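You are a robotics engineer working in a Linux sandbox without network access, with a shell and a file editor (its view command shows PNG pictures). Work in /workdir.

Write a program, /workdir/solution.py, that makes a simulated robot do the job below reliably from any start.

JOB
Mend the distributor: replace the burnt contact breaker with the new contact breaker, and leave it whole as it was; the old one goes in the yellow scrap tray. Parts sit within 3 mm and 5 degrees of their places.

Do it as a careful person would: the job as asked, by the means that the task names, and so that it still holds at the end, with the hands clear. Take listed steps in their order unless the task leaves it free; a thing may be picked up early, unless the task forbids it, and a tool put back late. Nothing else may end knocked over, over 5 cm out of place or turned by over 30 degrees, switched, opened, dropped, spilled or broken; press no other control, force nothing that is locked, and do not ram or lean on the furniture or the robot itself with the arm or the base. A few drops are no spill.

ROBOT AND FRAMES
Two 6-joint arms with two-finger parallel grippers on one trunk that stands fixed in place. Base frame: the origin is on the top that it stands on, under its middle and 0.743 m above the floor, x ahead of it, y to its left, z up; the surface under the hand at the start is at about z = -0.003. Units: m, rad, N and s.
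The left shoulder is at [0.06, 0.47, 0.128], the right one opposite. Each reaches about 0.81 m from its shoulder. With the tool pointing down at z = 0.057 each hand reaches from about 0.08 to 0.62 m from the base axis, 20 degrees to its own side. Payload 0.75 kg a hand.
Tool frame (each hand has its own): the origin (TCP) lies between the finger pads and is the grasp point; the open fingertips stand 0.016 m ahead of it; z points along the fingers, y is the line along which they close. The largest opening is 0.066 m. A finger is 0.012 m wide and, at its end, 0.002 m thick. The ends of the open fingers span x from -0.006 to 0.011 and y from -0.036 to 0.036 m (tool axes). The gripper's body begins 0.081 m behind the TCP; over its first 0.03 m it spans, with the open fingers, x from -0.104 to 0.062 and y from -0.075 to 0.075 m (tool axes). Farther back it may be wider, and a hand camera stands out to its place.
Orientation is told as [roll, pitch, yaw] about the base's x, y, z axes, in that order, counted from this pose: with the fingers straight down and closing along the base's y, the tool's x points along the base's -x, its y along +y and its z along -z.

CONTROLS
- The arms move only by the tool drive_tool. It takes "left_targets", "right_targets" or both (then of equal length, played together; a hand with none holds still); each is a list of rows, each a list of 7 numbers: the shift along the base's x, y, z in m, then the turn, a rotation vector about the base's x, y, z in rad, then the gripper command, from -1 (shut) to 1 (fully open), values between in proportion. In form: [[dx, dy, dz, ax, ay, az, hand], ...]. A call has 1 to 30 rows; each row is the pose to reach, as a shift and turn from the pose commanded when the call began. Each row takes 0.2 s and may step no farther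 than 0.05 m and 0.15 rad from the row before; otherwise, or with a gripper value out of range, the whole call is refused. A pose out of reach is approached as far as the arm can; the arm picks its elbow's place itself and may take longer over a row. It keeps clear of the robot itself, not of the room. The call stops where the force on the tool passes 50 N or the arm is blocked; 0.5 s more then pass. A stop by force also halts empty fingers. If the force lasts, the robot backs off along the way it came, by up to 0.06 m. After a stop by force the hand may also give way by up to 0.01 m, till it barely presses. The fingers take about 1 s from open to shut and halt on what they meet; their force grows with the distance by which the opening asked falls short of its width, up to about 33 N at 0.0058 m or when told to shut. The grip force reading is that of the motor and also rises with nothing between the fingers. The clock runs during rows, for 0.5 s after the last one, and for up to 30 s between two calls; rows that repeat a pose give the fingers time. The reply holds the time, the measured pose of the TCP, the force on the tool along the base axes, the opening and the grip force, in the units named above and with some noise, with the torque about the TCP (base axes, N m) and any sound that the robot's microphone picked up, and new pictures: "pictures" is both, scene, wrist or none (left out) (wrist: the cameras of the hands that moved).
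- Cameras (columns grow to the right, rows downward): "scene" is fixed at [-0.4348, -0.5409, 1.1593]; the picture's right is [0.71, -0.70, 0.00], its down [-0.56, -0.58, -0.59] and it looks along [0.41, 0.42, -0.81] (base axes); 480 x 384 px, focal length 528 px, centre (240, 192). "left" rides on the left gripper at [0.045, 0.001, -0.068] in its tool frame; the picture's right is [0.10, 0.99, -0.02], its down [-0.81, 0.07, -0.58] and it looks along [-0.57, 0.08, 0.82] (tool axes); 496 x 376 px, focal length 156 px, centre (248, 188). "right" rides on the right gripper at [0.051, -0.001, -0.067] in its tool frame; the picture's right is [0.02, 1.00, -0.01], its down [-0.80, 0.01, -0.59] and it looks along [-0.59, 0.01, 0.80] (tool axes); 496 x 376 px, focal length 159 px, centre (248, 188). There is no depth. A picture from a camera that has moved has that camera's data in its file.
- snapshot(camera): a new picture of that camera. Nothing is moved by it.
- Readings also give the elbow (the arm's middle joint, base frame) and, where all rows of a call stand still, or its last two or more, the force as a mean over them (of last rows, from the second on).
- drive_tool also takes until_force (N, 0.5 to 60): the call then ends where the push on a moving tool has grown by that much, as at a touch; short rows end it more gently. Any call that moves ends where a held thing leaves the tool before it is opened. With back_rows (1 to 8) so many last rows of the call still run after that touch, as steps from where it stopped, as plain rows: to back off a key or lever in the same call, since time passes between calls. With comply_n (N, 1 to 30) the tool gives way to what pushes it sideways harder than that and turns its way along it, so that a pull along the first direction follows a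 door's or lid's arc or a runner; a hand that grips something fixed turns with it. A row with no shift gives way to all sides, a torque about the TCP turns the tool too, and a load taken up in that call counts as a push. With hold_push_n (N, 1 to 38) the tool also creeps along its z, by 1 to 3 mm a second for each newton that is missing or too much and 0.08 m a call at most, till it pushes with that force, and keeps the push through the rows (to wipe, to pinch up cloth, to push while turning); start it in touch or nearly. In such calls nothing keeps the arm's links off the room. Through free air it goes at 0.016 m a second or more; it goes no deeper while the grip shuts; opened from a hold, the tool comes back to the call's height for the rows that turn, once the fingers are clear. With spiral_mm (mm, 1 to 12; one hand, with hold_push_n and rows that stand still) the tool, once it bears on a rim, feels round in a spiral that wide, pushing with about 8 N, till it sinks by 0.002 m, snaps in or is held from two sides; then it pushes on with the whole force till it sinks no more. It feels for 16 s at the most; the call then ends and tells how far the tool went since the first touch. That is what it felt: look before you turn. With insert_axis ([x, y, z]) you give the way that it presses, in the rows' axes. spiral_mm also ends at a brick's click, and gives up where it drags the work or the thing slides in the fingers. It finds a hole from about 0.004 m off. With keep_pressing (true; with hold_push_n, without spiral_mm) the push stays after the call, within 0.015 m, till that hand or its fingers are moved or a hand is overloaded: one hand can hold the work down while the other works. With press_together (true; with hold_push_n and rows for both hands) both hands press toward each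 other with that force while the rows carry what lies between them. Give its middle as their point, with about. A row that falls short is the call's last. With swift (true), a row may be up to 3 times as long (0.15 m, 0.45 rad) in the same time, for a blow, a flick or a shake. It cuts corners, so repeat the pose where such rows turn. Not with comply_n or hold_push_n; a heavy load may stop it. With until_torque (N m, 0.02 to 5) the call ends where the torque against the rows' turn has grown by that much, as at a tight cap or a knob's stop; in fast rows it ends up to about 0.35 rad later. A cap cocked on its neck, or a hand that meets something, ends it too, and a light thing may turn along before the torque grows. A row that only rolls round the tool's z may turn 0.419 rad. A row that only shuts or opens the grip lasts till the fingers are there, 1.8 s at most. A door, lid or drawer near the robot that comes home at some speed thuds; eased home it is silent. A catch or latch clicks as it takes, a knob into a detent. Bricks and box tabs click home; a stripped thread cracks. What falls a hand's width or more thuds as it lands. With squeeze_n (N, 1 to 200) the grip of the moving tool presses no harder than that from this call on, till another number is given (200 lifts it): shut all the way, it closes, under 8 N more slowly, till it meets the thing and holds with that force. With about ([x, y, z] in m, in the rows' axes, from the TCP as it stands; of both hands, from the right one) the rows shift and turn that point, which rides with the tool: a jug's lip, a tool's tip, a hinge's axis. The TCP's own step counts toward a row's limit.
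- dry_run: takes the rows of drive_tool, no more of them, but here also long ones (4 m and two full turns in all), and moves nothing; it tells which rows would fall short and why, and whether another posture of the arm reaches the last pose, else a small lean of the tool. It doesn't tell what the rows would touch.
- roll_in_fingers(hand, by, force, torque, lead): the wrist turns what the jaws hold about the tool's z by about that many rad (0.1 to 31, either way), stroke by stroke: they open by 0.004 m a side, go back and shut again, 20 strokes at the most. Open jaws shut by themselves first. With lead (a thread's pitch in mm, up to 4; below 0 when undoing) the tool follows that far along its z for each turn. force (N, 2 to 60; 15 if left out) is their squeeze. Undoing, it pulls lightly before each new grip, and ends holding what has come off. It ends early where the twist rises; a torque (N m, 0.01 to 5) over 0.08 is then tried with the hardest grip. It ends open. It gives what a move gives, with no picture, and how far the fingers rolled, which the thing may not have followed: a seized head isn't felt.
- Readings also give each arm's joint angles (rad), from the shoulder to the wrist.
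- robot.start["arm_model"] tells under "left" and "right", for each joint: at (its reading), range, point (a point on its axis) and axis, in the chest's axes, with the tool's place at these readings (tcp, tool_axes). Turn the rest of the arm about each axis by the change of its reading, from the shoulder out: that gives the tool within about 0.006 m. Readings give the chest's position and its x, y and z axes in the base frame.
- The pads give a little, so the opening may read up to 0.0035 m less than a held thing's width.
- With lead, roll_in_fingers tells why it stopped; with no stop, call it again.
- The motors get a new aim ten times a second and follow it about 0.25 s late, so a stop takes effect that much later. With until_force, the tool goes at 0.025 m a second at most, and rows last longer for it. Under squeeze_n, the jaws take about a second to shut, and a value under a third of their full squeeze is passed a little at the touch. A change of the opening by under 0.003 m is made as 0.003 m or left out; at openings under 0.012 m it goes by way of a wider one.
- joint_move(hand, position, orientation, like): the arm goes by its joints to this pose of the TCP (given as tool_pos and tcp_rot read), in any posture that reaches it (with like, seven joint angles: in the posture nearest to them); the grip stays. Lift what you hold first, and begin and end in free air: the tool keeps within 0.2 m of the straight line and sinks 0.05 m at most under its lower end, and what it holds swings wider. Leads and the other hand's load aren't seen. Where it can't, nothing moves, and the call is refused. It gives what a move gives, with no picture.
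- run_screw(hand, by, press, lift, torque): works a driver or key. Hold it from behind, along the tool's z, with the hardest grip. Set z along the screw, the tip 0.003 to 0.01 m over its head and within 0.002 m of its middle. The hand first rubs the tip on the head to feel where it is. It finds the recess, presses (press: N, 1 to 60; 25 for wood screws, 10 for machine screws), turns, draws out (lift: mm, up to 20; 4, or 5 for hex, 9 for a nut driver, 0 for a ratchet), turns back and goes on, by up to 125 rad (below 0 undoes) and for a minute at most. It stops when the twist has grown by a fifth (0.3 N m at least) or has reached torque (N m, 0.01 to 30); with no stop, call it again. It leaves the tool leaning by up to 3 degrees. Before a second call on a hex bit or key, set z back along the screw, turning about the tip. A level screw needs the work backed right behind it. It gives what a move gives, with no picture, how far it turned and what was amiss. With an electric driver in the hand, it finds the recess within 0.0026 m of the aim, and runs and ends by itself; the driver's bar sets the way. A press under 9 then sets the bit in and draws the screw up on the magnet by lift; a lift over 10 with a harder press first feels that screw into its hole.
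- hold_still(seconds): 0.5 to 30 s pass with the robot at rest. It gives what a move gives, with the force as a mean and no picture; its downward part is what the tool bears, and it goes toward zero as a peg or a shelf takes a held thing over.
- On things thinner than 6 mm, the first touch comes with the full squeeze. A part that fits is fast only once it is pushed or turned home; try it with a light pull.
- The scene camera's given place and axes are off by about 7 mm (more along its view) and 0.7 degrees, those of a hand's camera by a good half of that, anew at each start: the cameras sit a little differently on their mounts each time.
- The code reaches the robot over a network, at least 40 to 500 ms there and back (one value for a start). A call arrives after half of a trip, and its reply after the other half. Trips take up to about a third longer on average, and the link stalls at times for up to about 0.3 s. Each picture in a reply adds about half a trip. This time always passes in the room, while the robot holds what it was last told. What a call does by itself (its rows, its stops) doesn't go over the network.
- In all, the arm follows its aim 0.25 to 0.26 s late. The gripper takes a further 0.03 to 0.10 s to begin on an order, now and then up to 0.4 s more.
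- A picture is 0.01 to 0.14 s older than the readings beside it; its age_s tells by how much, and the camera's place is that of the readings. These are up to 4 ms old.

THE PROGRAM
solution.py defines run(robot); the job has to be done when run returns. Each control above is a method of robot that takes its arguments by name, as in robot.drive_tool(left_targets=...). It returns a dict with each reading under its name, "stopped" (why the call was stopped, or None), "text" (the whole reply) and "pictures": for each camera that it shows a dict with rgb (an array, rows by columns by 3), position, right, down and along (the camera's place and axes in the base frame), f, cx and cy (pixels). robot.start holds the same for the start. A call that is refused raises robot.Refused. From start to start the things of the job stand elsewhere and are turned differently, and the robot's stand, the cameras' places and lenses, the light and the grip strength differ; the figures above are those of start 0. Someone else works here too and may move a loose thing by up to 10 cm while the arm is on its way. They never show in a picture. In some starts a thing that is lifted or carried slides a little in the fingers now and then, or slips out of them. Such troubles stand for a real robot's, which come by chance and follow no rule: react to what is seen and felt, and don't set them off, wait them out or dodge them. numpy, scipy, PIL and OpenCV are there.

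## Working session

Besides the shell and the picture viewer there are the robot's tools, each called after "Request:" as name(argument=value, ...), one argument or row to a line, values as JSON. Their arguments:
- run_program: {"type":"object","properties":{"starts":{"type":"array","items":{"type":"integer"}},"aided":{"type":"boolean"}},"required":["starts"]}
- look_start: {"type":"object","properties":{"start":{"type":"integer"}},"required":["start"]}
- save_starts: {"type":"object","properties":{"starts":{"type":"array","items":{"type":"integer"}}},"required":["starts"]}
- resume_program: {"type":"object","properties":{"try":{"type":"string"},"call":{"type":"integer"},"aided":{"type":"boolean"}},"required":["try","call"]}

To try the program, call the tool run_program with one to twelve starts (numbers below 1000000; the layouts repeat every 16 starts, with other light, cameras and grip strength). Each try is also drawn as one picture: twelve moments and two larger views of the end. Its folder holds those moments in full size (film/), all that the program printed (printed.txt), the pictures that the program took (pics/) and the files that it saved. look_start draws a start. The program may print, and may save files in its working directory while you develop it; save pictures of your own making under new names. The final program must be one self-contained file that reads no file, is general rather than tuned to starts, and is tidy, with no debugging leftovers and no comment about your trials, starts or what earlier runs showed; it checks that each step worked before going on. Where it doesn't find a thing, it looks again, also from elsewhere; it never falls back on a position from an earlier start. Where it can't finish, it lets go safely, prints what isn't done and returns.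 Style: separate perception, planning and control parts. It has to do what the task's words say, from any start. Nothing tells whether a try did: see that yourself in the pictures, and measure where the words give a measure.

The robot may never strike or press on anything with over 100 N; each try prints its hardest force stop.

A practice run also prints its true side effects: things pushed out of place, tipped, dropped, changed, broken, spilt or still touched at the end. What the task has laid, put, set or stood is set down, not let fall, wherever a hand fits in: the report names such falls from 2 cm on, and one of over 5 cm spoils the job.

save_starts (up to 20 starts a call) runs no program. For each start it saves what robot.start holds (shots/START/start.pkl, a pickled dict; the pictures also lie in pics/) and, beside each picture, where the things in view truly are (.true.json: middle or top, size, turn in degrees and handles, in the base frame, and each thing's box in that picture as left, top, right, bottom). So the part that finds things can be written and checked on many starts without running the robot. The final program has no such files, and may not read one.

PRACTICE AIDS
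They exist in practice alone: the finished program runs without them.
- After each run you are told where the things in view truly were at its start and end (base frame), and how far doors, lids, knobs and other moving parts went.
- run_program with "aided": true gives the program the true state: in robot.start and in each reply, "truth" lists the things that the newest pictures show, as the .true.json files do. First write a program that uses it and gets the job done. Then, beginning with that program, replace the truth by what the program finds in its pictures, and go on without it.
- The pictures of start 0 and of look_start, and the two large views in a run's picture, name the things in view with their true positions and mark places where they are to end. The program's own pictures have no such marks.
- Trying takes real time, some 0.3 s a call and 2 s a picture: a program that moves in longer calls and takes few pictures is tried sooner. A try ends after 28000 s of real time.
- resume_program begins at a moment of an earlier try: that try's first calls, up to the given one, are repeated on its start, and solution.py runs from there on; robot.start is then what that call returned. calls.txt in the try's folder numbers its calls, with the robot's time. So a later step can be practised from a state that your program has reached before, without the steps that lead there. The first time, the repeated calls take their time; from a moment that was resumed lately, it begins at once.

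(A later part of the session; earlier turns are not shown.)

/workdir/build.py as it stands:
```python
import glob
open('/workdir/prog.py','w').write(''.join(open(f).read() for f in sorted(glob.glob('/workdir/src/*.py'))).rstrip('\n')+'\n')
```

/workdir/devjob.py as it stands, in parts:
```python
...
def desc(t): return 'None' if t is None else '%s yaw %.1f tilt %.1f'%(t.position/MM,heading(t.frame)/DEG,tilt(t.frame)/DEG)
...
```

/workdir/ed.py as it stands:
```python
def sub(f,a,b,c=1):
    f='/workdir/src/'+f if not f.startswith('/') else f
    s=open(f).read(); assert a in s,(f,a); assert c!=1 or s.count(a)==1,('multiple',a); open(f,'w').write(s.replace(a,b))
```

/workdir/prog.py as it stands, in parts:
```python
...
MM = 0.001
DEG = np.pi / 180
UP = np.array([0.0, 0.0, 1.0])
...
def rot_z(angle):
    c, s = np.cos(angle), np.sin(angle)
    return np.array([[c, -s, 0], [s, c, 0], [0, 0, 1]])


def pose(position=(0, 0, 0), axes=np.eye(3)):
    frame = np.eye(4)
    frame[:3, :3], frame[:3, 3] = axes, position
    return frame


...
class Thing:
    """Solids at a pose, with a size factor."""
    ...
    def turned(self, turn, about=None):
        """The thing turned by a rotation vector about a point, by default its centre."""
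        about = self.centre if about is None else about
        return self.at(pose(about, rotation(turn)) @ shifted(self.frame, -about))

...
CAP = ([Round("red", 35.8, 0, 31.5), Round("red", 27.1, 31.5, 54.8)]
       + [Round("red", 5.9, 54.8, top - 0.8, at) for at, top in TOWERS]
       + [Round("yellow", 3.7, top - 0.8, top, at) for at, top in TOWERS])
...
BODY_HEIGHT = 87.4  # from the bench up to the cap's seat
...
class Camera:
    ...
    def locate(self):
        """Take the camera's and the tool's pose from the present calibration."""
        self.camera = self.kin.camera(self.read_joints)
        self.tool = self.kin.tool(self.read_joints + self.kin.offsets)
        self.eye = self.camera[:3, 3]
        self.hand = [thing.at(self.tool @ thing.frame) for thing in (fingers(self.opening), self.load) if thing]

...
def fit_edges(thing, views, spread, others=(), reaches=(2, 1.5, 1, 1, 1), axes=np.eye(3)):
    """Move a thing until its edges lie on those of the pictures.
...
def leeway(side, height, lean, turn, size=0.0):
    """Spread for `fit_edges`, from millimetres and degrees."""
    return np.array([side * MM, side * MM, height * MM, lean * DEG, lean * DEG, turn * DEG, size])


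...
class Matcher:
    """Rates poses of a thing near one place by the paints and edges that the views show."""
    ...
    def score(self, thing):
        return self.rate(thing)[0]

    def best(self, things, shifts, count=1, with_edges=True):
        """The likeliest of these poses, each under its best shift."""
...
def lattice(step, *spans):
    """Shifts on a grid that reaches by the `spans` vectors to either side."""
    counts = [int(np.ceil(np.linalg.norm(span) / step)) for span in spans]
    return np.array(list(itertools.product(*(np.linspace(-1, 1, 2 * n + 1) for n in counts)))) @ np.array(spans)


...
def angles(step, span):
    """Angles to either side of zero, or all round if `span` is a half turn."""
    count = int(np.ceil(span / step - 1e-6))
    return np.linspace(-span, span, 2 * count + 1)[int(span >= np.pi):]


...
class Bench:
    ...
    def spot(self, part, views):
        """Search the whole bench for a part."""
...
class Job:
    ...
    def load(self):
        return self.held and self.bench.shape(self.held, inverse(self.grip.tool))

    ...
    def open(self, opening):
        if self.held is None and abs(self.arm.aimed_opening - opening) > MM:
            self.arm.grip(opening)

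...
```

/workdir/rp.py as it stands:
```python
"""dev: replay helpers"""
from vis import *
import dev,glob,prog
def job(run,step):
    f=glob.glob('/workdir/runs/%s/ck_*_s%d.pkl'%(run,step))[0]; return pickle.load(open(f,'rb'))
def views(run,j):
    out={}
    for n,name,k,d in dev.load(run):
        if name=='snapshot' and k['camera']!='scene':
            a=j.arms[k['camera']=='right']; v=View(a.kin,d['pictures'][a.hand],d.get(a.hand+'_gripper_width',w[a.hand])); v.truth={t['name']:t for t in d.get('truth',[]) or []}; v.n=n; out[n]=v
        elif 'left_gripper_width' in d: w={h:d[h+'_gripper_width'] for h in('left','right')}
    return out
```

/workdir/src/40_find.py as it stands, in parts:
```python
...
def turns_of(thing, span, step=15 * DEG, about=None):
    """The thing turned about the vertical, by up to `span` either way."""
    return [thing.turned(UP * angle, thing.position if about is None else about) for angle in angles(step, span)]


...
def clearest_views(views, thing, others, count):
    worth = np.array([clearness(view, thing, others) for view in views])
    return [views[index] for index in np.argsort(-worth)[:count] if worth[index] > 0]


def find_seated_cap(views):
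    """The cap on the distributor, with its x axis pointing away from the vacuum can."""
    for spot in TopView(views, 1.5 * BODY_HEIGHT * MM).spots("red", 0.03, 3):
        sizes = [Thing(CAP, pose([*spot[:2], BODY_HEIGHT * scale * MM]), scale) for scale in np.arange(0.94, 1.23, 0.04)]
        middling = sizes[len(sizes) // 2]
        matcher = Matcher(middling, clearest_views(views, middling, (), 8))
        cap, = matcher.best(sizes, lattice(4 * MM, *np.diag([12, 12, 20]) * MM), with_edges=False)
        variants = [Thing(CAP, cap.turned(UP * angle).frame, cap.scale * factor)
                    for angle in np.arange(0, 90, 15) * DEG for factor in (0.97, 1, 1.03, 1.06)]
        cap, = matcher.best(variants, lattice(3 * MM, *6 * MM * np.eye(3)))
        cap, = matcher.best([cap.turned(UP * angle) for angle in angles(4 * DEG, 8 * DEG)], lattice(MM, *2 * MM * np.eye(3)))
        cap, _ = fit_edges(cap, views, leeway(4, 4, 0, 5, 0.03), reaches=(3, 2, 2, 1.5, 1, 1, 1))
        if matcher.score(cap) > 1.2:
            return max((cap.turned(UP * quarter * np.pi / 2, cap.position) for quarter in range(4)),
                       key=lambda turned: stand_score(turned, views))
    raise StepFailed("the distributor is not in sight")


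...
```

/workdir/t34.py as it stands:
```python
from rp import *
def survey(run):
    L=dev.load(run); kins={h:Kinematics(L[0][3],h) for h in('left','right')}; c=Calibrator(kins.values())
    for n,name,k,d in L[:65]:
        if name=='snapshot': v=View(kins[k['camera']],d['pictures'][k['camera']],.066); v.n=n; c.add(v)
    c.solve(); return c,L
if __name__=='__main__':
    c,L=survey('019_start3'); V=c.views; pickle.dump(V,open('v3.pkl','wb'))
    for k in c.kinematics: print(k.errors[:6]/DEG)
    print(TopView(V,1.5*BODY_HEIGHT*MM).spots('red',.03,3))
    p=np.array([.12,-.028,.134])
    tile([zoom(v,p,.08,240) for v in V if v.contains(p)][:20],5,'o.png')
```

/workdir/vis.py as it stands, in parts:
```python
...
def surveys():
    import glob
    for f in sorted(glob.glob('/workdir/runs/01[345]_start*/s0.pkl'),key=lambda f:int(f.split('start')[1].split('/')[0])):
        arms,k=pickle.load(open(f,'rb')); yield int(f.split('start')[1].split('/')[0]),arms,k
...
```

```bash
cd /workdir && cat > mksurv.py <<'E'
"""dev: cache calibrated surveys of all devjob runs in surv/START.pkl"""
from t34 import *
import os,sys
os.makedirs('surv',exist_ok=True)
for d in sorted(glob.glob('runs/*/out.txt')):
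    run=d.split('/')[1]; s=run.split('start')[1]
    if os.path.exists('surv/%s.pkl'%s) or '===== 0' not in open(d).read(): continue
    try: c,L=survey(run)
    except Exception as e: print(run,e); continue
    truth={t['name']:t for x in L[:65] for t in x[3].get('truth',[]) or []}
    for v in c.views: v.__dict__.pop('hand_mask',None)
    pickle.dump((c.views,c.cloud,truth),open('surv/%s.pkl'%s,'wb')); print(run,[k.errors[:6]/DEG for k in c.kinematics])
for s,arms,k in surveys():
    if not os.path.exists('surv/%s.pkl'%s):
        for v in k['V']: v.locate()
        pickle.dump((k['V'],k['cloud'],k['truth']),open('surv/%s.pkl'%s,'wb')); print(s,[kin.errors[:6]/DEG for kin in {v.kin for v in k['V']}])
E
python mksurv.py
python - <<'E'
from ed import sub
sub('40_find.py','''        sizes = [Thing(CAP, pose([*spot[:2], BODY_HEIGHT * scale * MM]), scale) for scale in np.arange(0.94, 1.23, 0.04)]
        middling = sizes[len(sizes) // 2]
        matcher = Matcher(middling, clearest_views(views, middling, (), 8))
        cap, = matcher.best(sizes, lattice(4 * MM, *np.diag([12, 12, 20]) * MM), with_edges=False)
        variants = [Thing(CAP, cap.turned(UP * angle).frame, cap.scale * factor)
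                    for angle in np.arange(0, 90, 15) * DEG for factor in (0.97, 1, 1.03, 1.06)]
        cap, = matcher.best(variants, lattice(3 * MM, *6 * MM * np.eye(3)))
        cap, = matcher.best([cap.turned(UP * angle) for angle in angles(4 * DEG, 8 * DEG)], lattice(MM, *2 * MM * np.eye(3)))
        cap, _ = fit_edges(cap, views, leeway(4, 4, 0, 5, 0.03), reaches=(3, 2, 2, 1.5, 1, 1, 1))
        if matcher.score(cap) > 1.2:
''','''        guesses = [Thing(CAP, pose([*spot[:2], BODY_HEIGHT * scale * MM], rot_z(turn * DEG)), scale)
                   for scale in np.arange(0.96, 1.21, 0.04) for turn in range(0, 90, 15)]
        middling = guesses[len(guesses) // 2]
        matcher = Matcher(middling, clearest_views(views, middling, (), 6), paint_weight=0.5)
        fits = []
        for rough in matcher.best(guesses, lattice(3 * MM, *15 * MM * np.eye(3)), 3):
            near, = matcher.best(turns_of(rough, 8 * DEG, 4 * DEG), lattice(MM, *2 * MM * np.eye(3)))
            fits.append(fit_edges(near, views, leeway(4, 4, 0, 5, 0.03), reaches=(3, 2, 2, 1.5, 1, 1, 1))[0])
        cap = max(fits, key=matcher.score)
        print([(desc(f),round(matcher.score(f),2)) for f in fits])
        if matcher.score(cap) > 1.2:
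''')
E
python build.py; cat > t38.py <<'E'
from rp import *
import time,sys
for f in sorted(glob.glob('surv/*.pkl'))[int(sys.argv[1])::2]:
    V,cloud,truth=pickle.load(open(f,'rb')); t=time.time(); T=truth['distributor cap']
    print(f,T['centre'][:2],T['foot_top_z'][0],T['yaw'],'%.3f'%(T['size'][0]/.075),end=' ')
    try: c=find_seated_cap(V); print('    ->',desc(c),'%.0f s'%(time.time()-t))
    except StepFailed as e: print(e)
E
export OMP_NUM_THREADS=1; python t38.py 0 > a.txt & python t38.py 1 > b.txt; wait; cat a.txt b.txt | sed 's/np.float64//g;s/ tilt 0.0//g'
```

```text
016_start0 [array([-1.10,  0.29,  0.38,  2.83,  0.85,  2.83]), array([ 0.44,  0.20,  0.06, -1.29,  1.18, -0.80])]
016_start1 [array([ 0.39,  0.19, -0.72, -0.84, -0.20,  2.64]), array([ 0.38, -0.22, -0.00, -0.35, -1.96,  1.91])]
019_start12 [array([ 1.27, -0.12, -0.19, -2.44,  0.34,  2.14]), array([ 0.53, -0.22,  0.26, -0.43, -2.46, -0.21])]
019_start2 [array([-0.57, -0.07,  0.23,  0.77, -1.46,  3.22]), array([-0.54, -0.22, -0.09,  0.43,  0.90,  0.99])]
019_start3 [array([-1.90,  0.82, -0.27,  4.63, -2.05,  2.02]), array([-0.84,  0.37, -0.15,  1.21,  0.60, -7.26])]
019_start4 [array([-0.59, -0.20, -0.19,  1.99,  1.33, -2.17]), array([ 0.22, -0.37, -0.39, -0.12,  0.64, -1.30])]
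019_start5 [array([-0.12,  0.03,  0.21,  0.57, -1.48, -1.13]), array([-0.73, -0.09,  0.28,  2.55, -1.66,  1.39])]
019_start6 [array([-0.29, -0.57,  0.39,  2.60,  0.23, -0.56]), array([-0.01, -0.59,  0.01,  2.09, -2.16,  2.44])]
019_start7 [array([-0.83, -0.04, -0.10, -0.07, -1.70, -1.00]), array([-1.72, -0.03,  0.23,  2.14,  2.13, -1.32])]
019_start8 [array([-0.03, -0.31,  0.28, -0.48, -0.20,  0.89]), array([ 0.01, -0.04,  0.02, -0.37,  0.79, -0.01])]
32 [array([-1.07,  0.33,  0.55,  2.91,  0.70,  2.18]), array([ 0.36,  0.33, -0.13, -1.19,  1.23, -0.80])]
33 [array([ 0.43,  0.32, -0.74, -0.82, -0.20,  2.23]), array([ 0.29, -0.23,  0.06, -0.31, -2.07,  2.09])]
34 [array([-0.75, -0.13,  0.37,  0.87, -1.55,  3.00]), array([-0.53, -0.26, -0.09,  0.53,  0.97,  1.29])]
35 [array([-1.97,  0.70, -0.13,  4.61, -2.11,  2.04]), array([-0.81,  0.55, -0.28,  1.19,  0.65, -7.10])]
36 [array([-0.63, -0.20, -0.14,  2.02,  1.25, -1.98]), array([ 0.27, -0.32, -0.45, -0.15,  0.67, -0.52])]
37 [array([-0.10,  0.09,  0.12,  0.63, -1.42, -0.73]), array([-0.78,  0.01,  0.11,  2.56, -1.51,  1.15])]
38 [array([-0.21, -0.51,  0.28,  2.53,  0.35, -0.11]), array([ 0.02, -0.68,  0.00,  2.03, -2.17,  2.14])]
39 [array([-0.88, -0.18,  0.06, -0.02, -1.76, -1.06]), array([-1.64, -0.14,  0.19,  2.11,  2.18, -1.44])]
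40 [array([-0.02, -0.28,  0.11, -0.49, -0.07,  1.25]), array([-0.01,  0.00, -0.03, -0.37,  0.82, -0.50])]
41 [array([ 1.05, -0.59,  0.02, -1.24,  1.13, -2.14]), array([-1.39, -0.34,  0.09,  4.79, -0.91, -0.27])]
42 [array([-0.78,  0.12,  0.87,  5.09,  3.13, -4.86]), array([ 0.82,  0.51, -0.63,  0.90, -0.29, -0.44])]
43 [array([ 0.41, -0.07, -0.24, -2.20, -2.19,  2.15]), array([-0.22,  0.01, -0.23, -0.69, -1.06,  0.62])]
45 [array([ 0.09, -0.01, -0.34, -0.00,  2.10,  1.69]), array([-0.88, -0.43,  0.10,  3.30,  1.13,  0.64])]
46 [array([-1.35,  0.28, -0.08,  0.81, -3.12, -3.02]), array([-1.65, -0.19,  0.21,  2.15,  1.42, -1.30])]
47 [array([ 1.71, -0.75,  0.15, -2.14,  1.99, -3.23]), array([-0.05, -0.50,  0.14,  2.83, -2.54, -1.47])]
surv/0.pkl [0.114, 0.064] 0.084 -89.0 1.000 surv/1.pkl [0.148, 0.026] 0.089 -91.0 1.093 Traceback (most recent call last):
  File "/workdir/t38.py", line 6, in <module>
    try: c=find_seated_cap(V); print('    ->',desc(c),'%.0f s'%(time.time()-t))
           ~~~~~~~~~~~~~~~^^^
  File "/workdir/prog.py", line 965, in find_seated_cap
    print([(desc(f),round(matcher.score(f),2)) for f in fits])
            ^^^^
NameError: name 'desc' is not defined
Traceback (most recent call last):
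  File "/workdir/t38.py", line 6, in <module>
    try: c=find_seated_cap(V); print('    ->',desc(c),'%.0f s'%(time.time()-t))
           ~~~~~~~~~~~~~~~^^^
  File "/workdir/prog.py", line 965, in find_seated_cap
    print([(desc(f),round(matcher.score(f),2)) for f in fits])
            ^^^^
NameError: name 'desc' is not defined
```

```bash
cd /workdir; sed -i 's/^import time,sys/import time,sys; prog.desc=desc/' t38.py; export OMP_NUM_THREADS=1; python t38.py 0 > a.txt & python t38.py 1 > b.txt; wait; cat a.txt b.txt | sed 's/np.float64//g;s/ tilt 0.0//g' | paste - - | sed -E "s/\('\[[^]]*\] yaw [-0-9.]+ s ([0-9.]+)', /\1/g"
```

```text
surv/0.pkl [0.114, 0.064] 0.084 -89.0 1.000 [1.007(1.85)), 1.010(1.86)), 1.005(1.84))]	    -> [108.04  64.68  83.41] yaw -89.2 s 1.010 15 s
surv/12.pkl [0.083, 0.066] 0.082 -87.0 1.040 [1.037(2.13)), 1.038(2.13)), 1.036(2.13))]	    -> [86.85 63.95 82.28] yaw -86.3 s 1.038 15 s
surv/3.pkl [0.12, -0.028] 0.092 -89.0 1.067 [1.074(1.83)), 1.073(1.83)), 1.075(1.83))]	    -> [122.07 -26.11  91.15] yaw -89.7 s 1.075 15 s
surv/33.pkl [0.148, 0.026] 0.089 -91.0 1.093 [1.094(2.02)), 1.094(2.02)), 1.094(2.02))]	    -> [153.98  25.69  90.47] yaw -90.6 s 1.094 16 s
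surv/35.pkl [0.12, -0.028] 0.092 -89.0 1.067 [1.070(1.82)), 1.070(1.81)), 1.073(1.84))]	    -> [121.67 -25.64  91.50] yaw -89.7 s 1.073 15 s
surv/37.pkl [0.135, 0.011] 0.099 -86.0 1.147 [1.147(2.0)), 1.147(2.0)), 1.149(2.0))]	    -> [140.00  12.66 100.04] yaw -86.3 s 1.147 15 s
surv/39.pkl [0.096, 0.056] 0.088 -90.0 1.080 [1.068(1.96)), 1.068(1.96)), 1.069(1.95))]	    -> [96.64 56.36 90.00] yaw -91.3 s 1.068 14 s
surv/40.pkl [0.13, 0.079] 0.086 -90.0 1.080 [1.084(2.11)), 1.085(2.11)), 1.084(2.11))]	    -> [128.80  78.70  86.52] yaw -89.7 s 1.084 15 s
surv/42.pkl [0.116, 0.023] 0.086 -92.0 1.027 [1.026(1.94)), 1.027(1.94)), 1.028(1.94))]	    -> [109.95  26.33  86.14] yaw -90.8 s 1.028 15 s
surv/45.pkl [0.143, 0.07] 0.082 -95.0 1.027 [1.030(2.15)), 1.030(2.15)), 1.030(2.15))]	    -> [139.17  70.94  83.86] yaw -94.9 s 1.030 15 s
surv/47.pkl [0.1, 0.064] 0.089 -85.0 1.040 [1.023(1.79)), 1.024(1.79)), 1.023(1.79))]	    -> [102.13  64.28  91.12] yaw -83.6 s 1.023 15 s
surv/6.pkl [0.143, 0.056] 0.096 -90.0 1.120 [1.117(2.05)), 1.118(2.05)), 1.117(2.05))]	    -> [143.90  59.11  97.05] yaw -89.9 s 1.118 15 s
surv/8.pkl [0.13, 0.079] 0.086 -90.0 1.080 [1.083(2.08)), 1.084(2.08)), 1.083(2.08))]	    -> [128.96  78.58  86.19] yaw -89.7 s 1.084 14 s
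surv/1.pkl [0.148, 0.026] 0.089 -91.0 1.093 [1.090(2.03)), 1.090(2.03)), 1.090(2.03))]	    -> [153.45  25.86  91.02] yaw -90.7 s 1.090 15 s
surv/2.pkl [0.137, 0.08] 0.089 -85.0 1.093 [1.096(1.98)), 1.097(1.98)), 1.095(1.97))]	    -> [138.12  80.92  89.32] yaw -85.5 s 1.097 14 s
surv/32.pkl [0.114, 0.064] 0.084 -89.0 1.000 [1.004(1.98)), 1.006(1.99)), 1.003(2.0))]	    -> [108.72  64.87  83.49] yaw -89.4 s 1.003 14 s
surv/34.pkl [0.137, 0.08] 0.089 -85.0 1.093 [1.094(2.07)), 1.095(2.07)), 1.094(2.07))]	    -> [137.46  80.82  89.28] yaw -85.6 s 1.095 15 s
surv/36.pkl [0.114, 0.022] 0.101 -92.0 1.160 [1.158(1.92)), 1.160(1.93)), 1.157(1.92))]	    -> [110.71  23.57 102.57] yaw -91.5 s 1.160 15 s
surv/38.pkl [0.142, 0.056] 0.096 -90.0 1.120 [1.123(1.98)), 1.124(1.98)), 1.124(1.98))]	    -> [144.23  59.34  97.22] yaw -89.8 s 1.123 16 s
surv/4.pkl [0.114, 0.022] 0.101 -92.0 1.160 [1.164(1.83)), 1.165(1.83)), 1.163(1.83))]	    -> [111.08  23.25 102.11] yaw -91.5 s 1.163 15 s
surv/41.pkl [0.112, 0.074] 0.085 -95.0 1.027 [1.018(1.72)), 1.019(1.7)), 1.018(1.72))]	    -> [113.20  74.67  86.40] yaw -94.4 s 1.018 15 s
surv/43.pkl [0.121, 0.077] 0.083 -88.0 1.053 [1.052(1.98)), 1.051(1.98)), 1.051(1.98))]	    -> [128.53  75.46  83.58] yaw -88.5 s 1.051 15 s
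surv/46.pkl [0.123, 0.04] 0.085 -91.0 1.027 [1.027(1.96)), 1.027(1.96)), 1.029(1.95))]	    -> [126.63  39.66  85.61] yaw -92.4 s 1.027 16 s
surv/5.pkl [0.135, 0.011] 0.099 -86.0 1.147 [1.144(1.98)), 1.144(1.98)), 1.145(1.98))]	    -> [139.83  12.79 100.22] yaw -86.4 s 1.144 16 s
surv/7.pkl [0.096, 0.056] 0.088 -90.0 1.080 [1.069(1.79)), 1.068(1.81)), 1.074(1.71))]	    -> [96.93 56.31 89.62] yaw -91.4 s 1.068 14 s
```

```bash
cd /workdir && ls && wc -l src/*.py && cat build.py && cat devjob.py
```

```text
__pycache__
a.txt
an1.py
b.txt
ba0.py
benches.pkl
build.py
caps.pkl
dev.py
devjob.py
ed.py
ex.py
fake.py
guard.pkl
hand.pkl
hand2.pkl
jl.pkl
jl.py
lg
lib0.py
mksurv.py
pics
plot.py
prog.py
prog_v1.py
rp.py
runs
shots
solution.py
src
start0
surv
t1.py
t10.py
t11.py
t12.py
t13.py
t14.py
t15.py
t16.py
t17.py
t18.py
t19.py
t2.py
t20.py
t21.py
t22.py
t3.py
t30.py
t31.py
t32.py
t33.py
t34.py
t35.py
t36.py
t37.py
t38.py
t4.py
t5.py
t6.py
t7.py
t8.py
t9.py
tile.py
tl.py
v3.pkl
view
vis.py
  127 src/00_head.py
   81 src/10_model.py
  267 src/15_shapes.py
  229 src/20_calib.py
  160 src/30_fit.py
  153 src/40_find.py
  132 src/45_bench.py
  263 src/50_plan.py
  143 src/60_control.py
  329 src/70_job.py
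 1884 total
import glob
open('/workdir/prog.py','w').write(''.join(open(f).read() for f in sorted(glob.glob('/workdir/src/*.py'))).rstrip('\n')+'\n')
"""dev only: logging and checkpoints round prog"""
import sys,pickle,time,os,functools
import prog
from prog import *
from dev import wrap_run
R=None
NAMES={'cap':'distributor cap','rotor arm':'rotor arm','dust shield':'dust shield','burnt breaker':'burnt contact breaker','new breaker':'contact breaker','scrap tray':'scrap tray'}
def desc(t): return 'None' if t is None else '%s yaw %.1f tilt %.1f'%(t.position/MM,heading(t.frame)/DEG,tilt(t.frame)/DEG)
def tdesc(T): return '%s yaw %.0f lean %.0f'%(T[:3,3]/MM,heading(T)/DEG,180-tilt(T)/DEG)
def tru(part):
    t=R.truth.get(NAMES[part.name])
    return '' if t is None else 'TRUE %s yaw %s tilt %s'%(np.r_[t['centre'][:2],t['foot_top_z'][0]]/MM,t.get('yaw'),t.get('tilt'))
def after(cls,name):
    def deco(fn):
        old=getattr(cls,name)
        @functools.wraps(old)
        def new(*a,**k):
            t=time.process_time(); r=old(*a,**k)
            try: fn(r,time.process_time()-t,*a,**k)
            except Exception as e: print('hook error',name,repr(e))
            return r
        setattr(cls,name,new)
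    return deco
def before(cls,name):
    def deco(fn):
        old=getattr(cls,name)
        @functools.wraps(old)
        def new(*a,**k):
            fn(*a,**k); return old(*a,**k)
        setattr(cls,name,new)
    return deco
def P(*a): print('#%d'%R.n,*a)
trace=[]
@after(Arm,'_note')
def _(r,t,s,reply): trace.append((s.tool,s.force.copy(),s.opening))
def traced(name):
    old=getattr(Arm,name)
    def new(s,*a,**k):
        i=len(trace); T0=s.tool; r='exc'
        try: r=old(s,*a,**k); return r
        finally:
            if len(trace)>i:
                if name=='creep':
                    T=a[0]; ah=direction(T,T0); d=difference(s.tool,T)
                    P('   creep',s.hand[0],'->',r,'dir',ah,'miss',d[:3]/MM,d[3:]/DEG,' '.join('%.1f/%.0f'%(difference(T,x)[:3]@ah/MM,-f@ah) for x,f,w in trace[i:]))
                else: P('  ',name,s.hand[0],'clicked',s.clicked,' '.join('%.1f/%.0f'%((x[2,3]-T0[2,3])/MM,f[2]) for x,f,w in trace[i:]),'side',(s.tool-T0)[:2,3]/MM)
    setattr(Arm,name,new)
for n in('creep','press','relax'): traced(n)
@after(Arm,'travel')
def _(r,t,s,T):
    if R.job.bench: P('   travel',s.hand[0],tdesc(T),'miss',difference(s.tool,T)[:3]/MM)
@after(Arm,'grip')
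def _(r,t,s,w,**k): P('   grip %.1f -> %.1f'%(w/MM,s.opening/MM),k)
@after(prog,'settle')
def _(r,t,g,v,*a): P('     settle',len(v),'views',desc(r[0]),'score %.2f cpu %.1f'%(r[1],t))
@after(Bench,'measure')
def _(r,t,s,part,views): P('  measure',part.name,r,desc(part.thing),tru(part))
@after(Bench,'spot')
def _(r,t,s,part,views): P('  spot',part.name,r,desc(part.thing),tru(part))
@after(Bench,'has_moved')
def _(r,t,s,part,view): P('  has_moved',part.name,r,tru(part))
@after(Bench,'set_distributor')
def _(r,t,s,cap): P('  distributor',desc(cap),'s %.3f'%cap.scale,tru(s.cap))
@after(prog,'fit_in_hand')
def _(r,t,th,v,*o,**k):
    d=difference(inverse(v.tool)@r[0].frame,inverse(v.tool)@th.frame); P('  in hand: moved',d[:3]/MM,d[3:]/DEG,'score %.2f'%r[1],desc(r[0]),tru(R.job.held),'w %.1f'%(v.opening/MM))
@after(Job,'choose_grip')
def _(r,t,s,part,o): P('  choose_grip',part.name,'L' if r[0].shoulder[1]>0 else 'R','w',r[1].hold.width,tdesc(r[2].end),'cpu %.1f'%t)
@after(Job,'choose_way')
def _(r,t,s,o): P('  choose_way',r[0].__name__,tdesc(r[1].end),'cpu %.1f'%t)
@after(Job,'sits_right')
def _(r,t,s,part):
    d=difference(part.thing.frame,part.seat); P('  sits_right',part.name,r,d[:3]/MM,d[3:]/DEG,tru(part))
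def save(job,name):
    for a in job.arms: a.robot=None
    pickle.dump(job,open('ck_%d_%s.pkl'%(R.n,name),'wb'))
    for a in job.arms: a.robot=R
def make(ck=None,first=0,last=99,hook=None):
    @wrap_run
    def run(robot):
        global R; R=robot
        old=Job.steps
        def steps(s):
            R.job=s
            if ck:
                s.__dict__.update(pickle.load(open('/workdir/runs/'+ck,'rb')).__dict__)
                for a in s.arms: a.robot=R
            def mk(i,name,fn):
                def f():
                    P('=====',i,name,'t=%.0f'%R.t)
                    if i: save(s,'s%d'%i)
                    if hook: hook(s,i)
                    fn()
                return name,f
            return [mk(i,*x) for i,x in enumerate(old(s))][first:last+1]
        Job.steps=steps; said=[]
        def pr(*a): said.append('#%d '%R.n+' '.join(map(str,a))); P('!!!!',*a)
        prog.print=pr
        prog.run(robot)
        return ' | '.join(said)[-700:]+' calls %d t %.0f'%(R.n,R.t)
    return run
```

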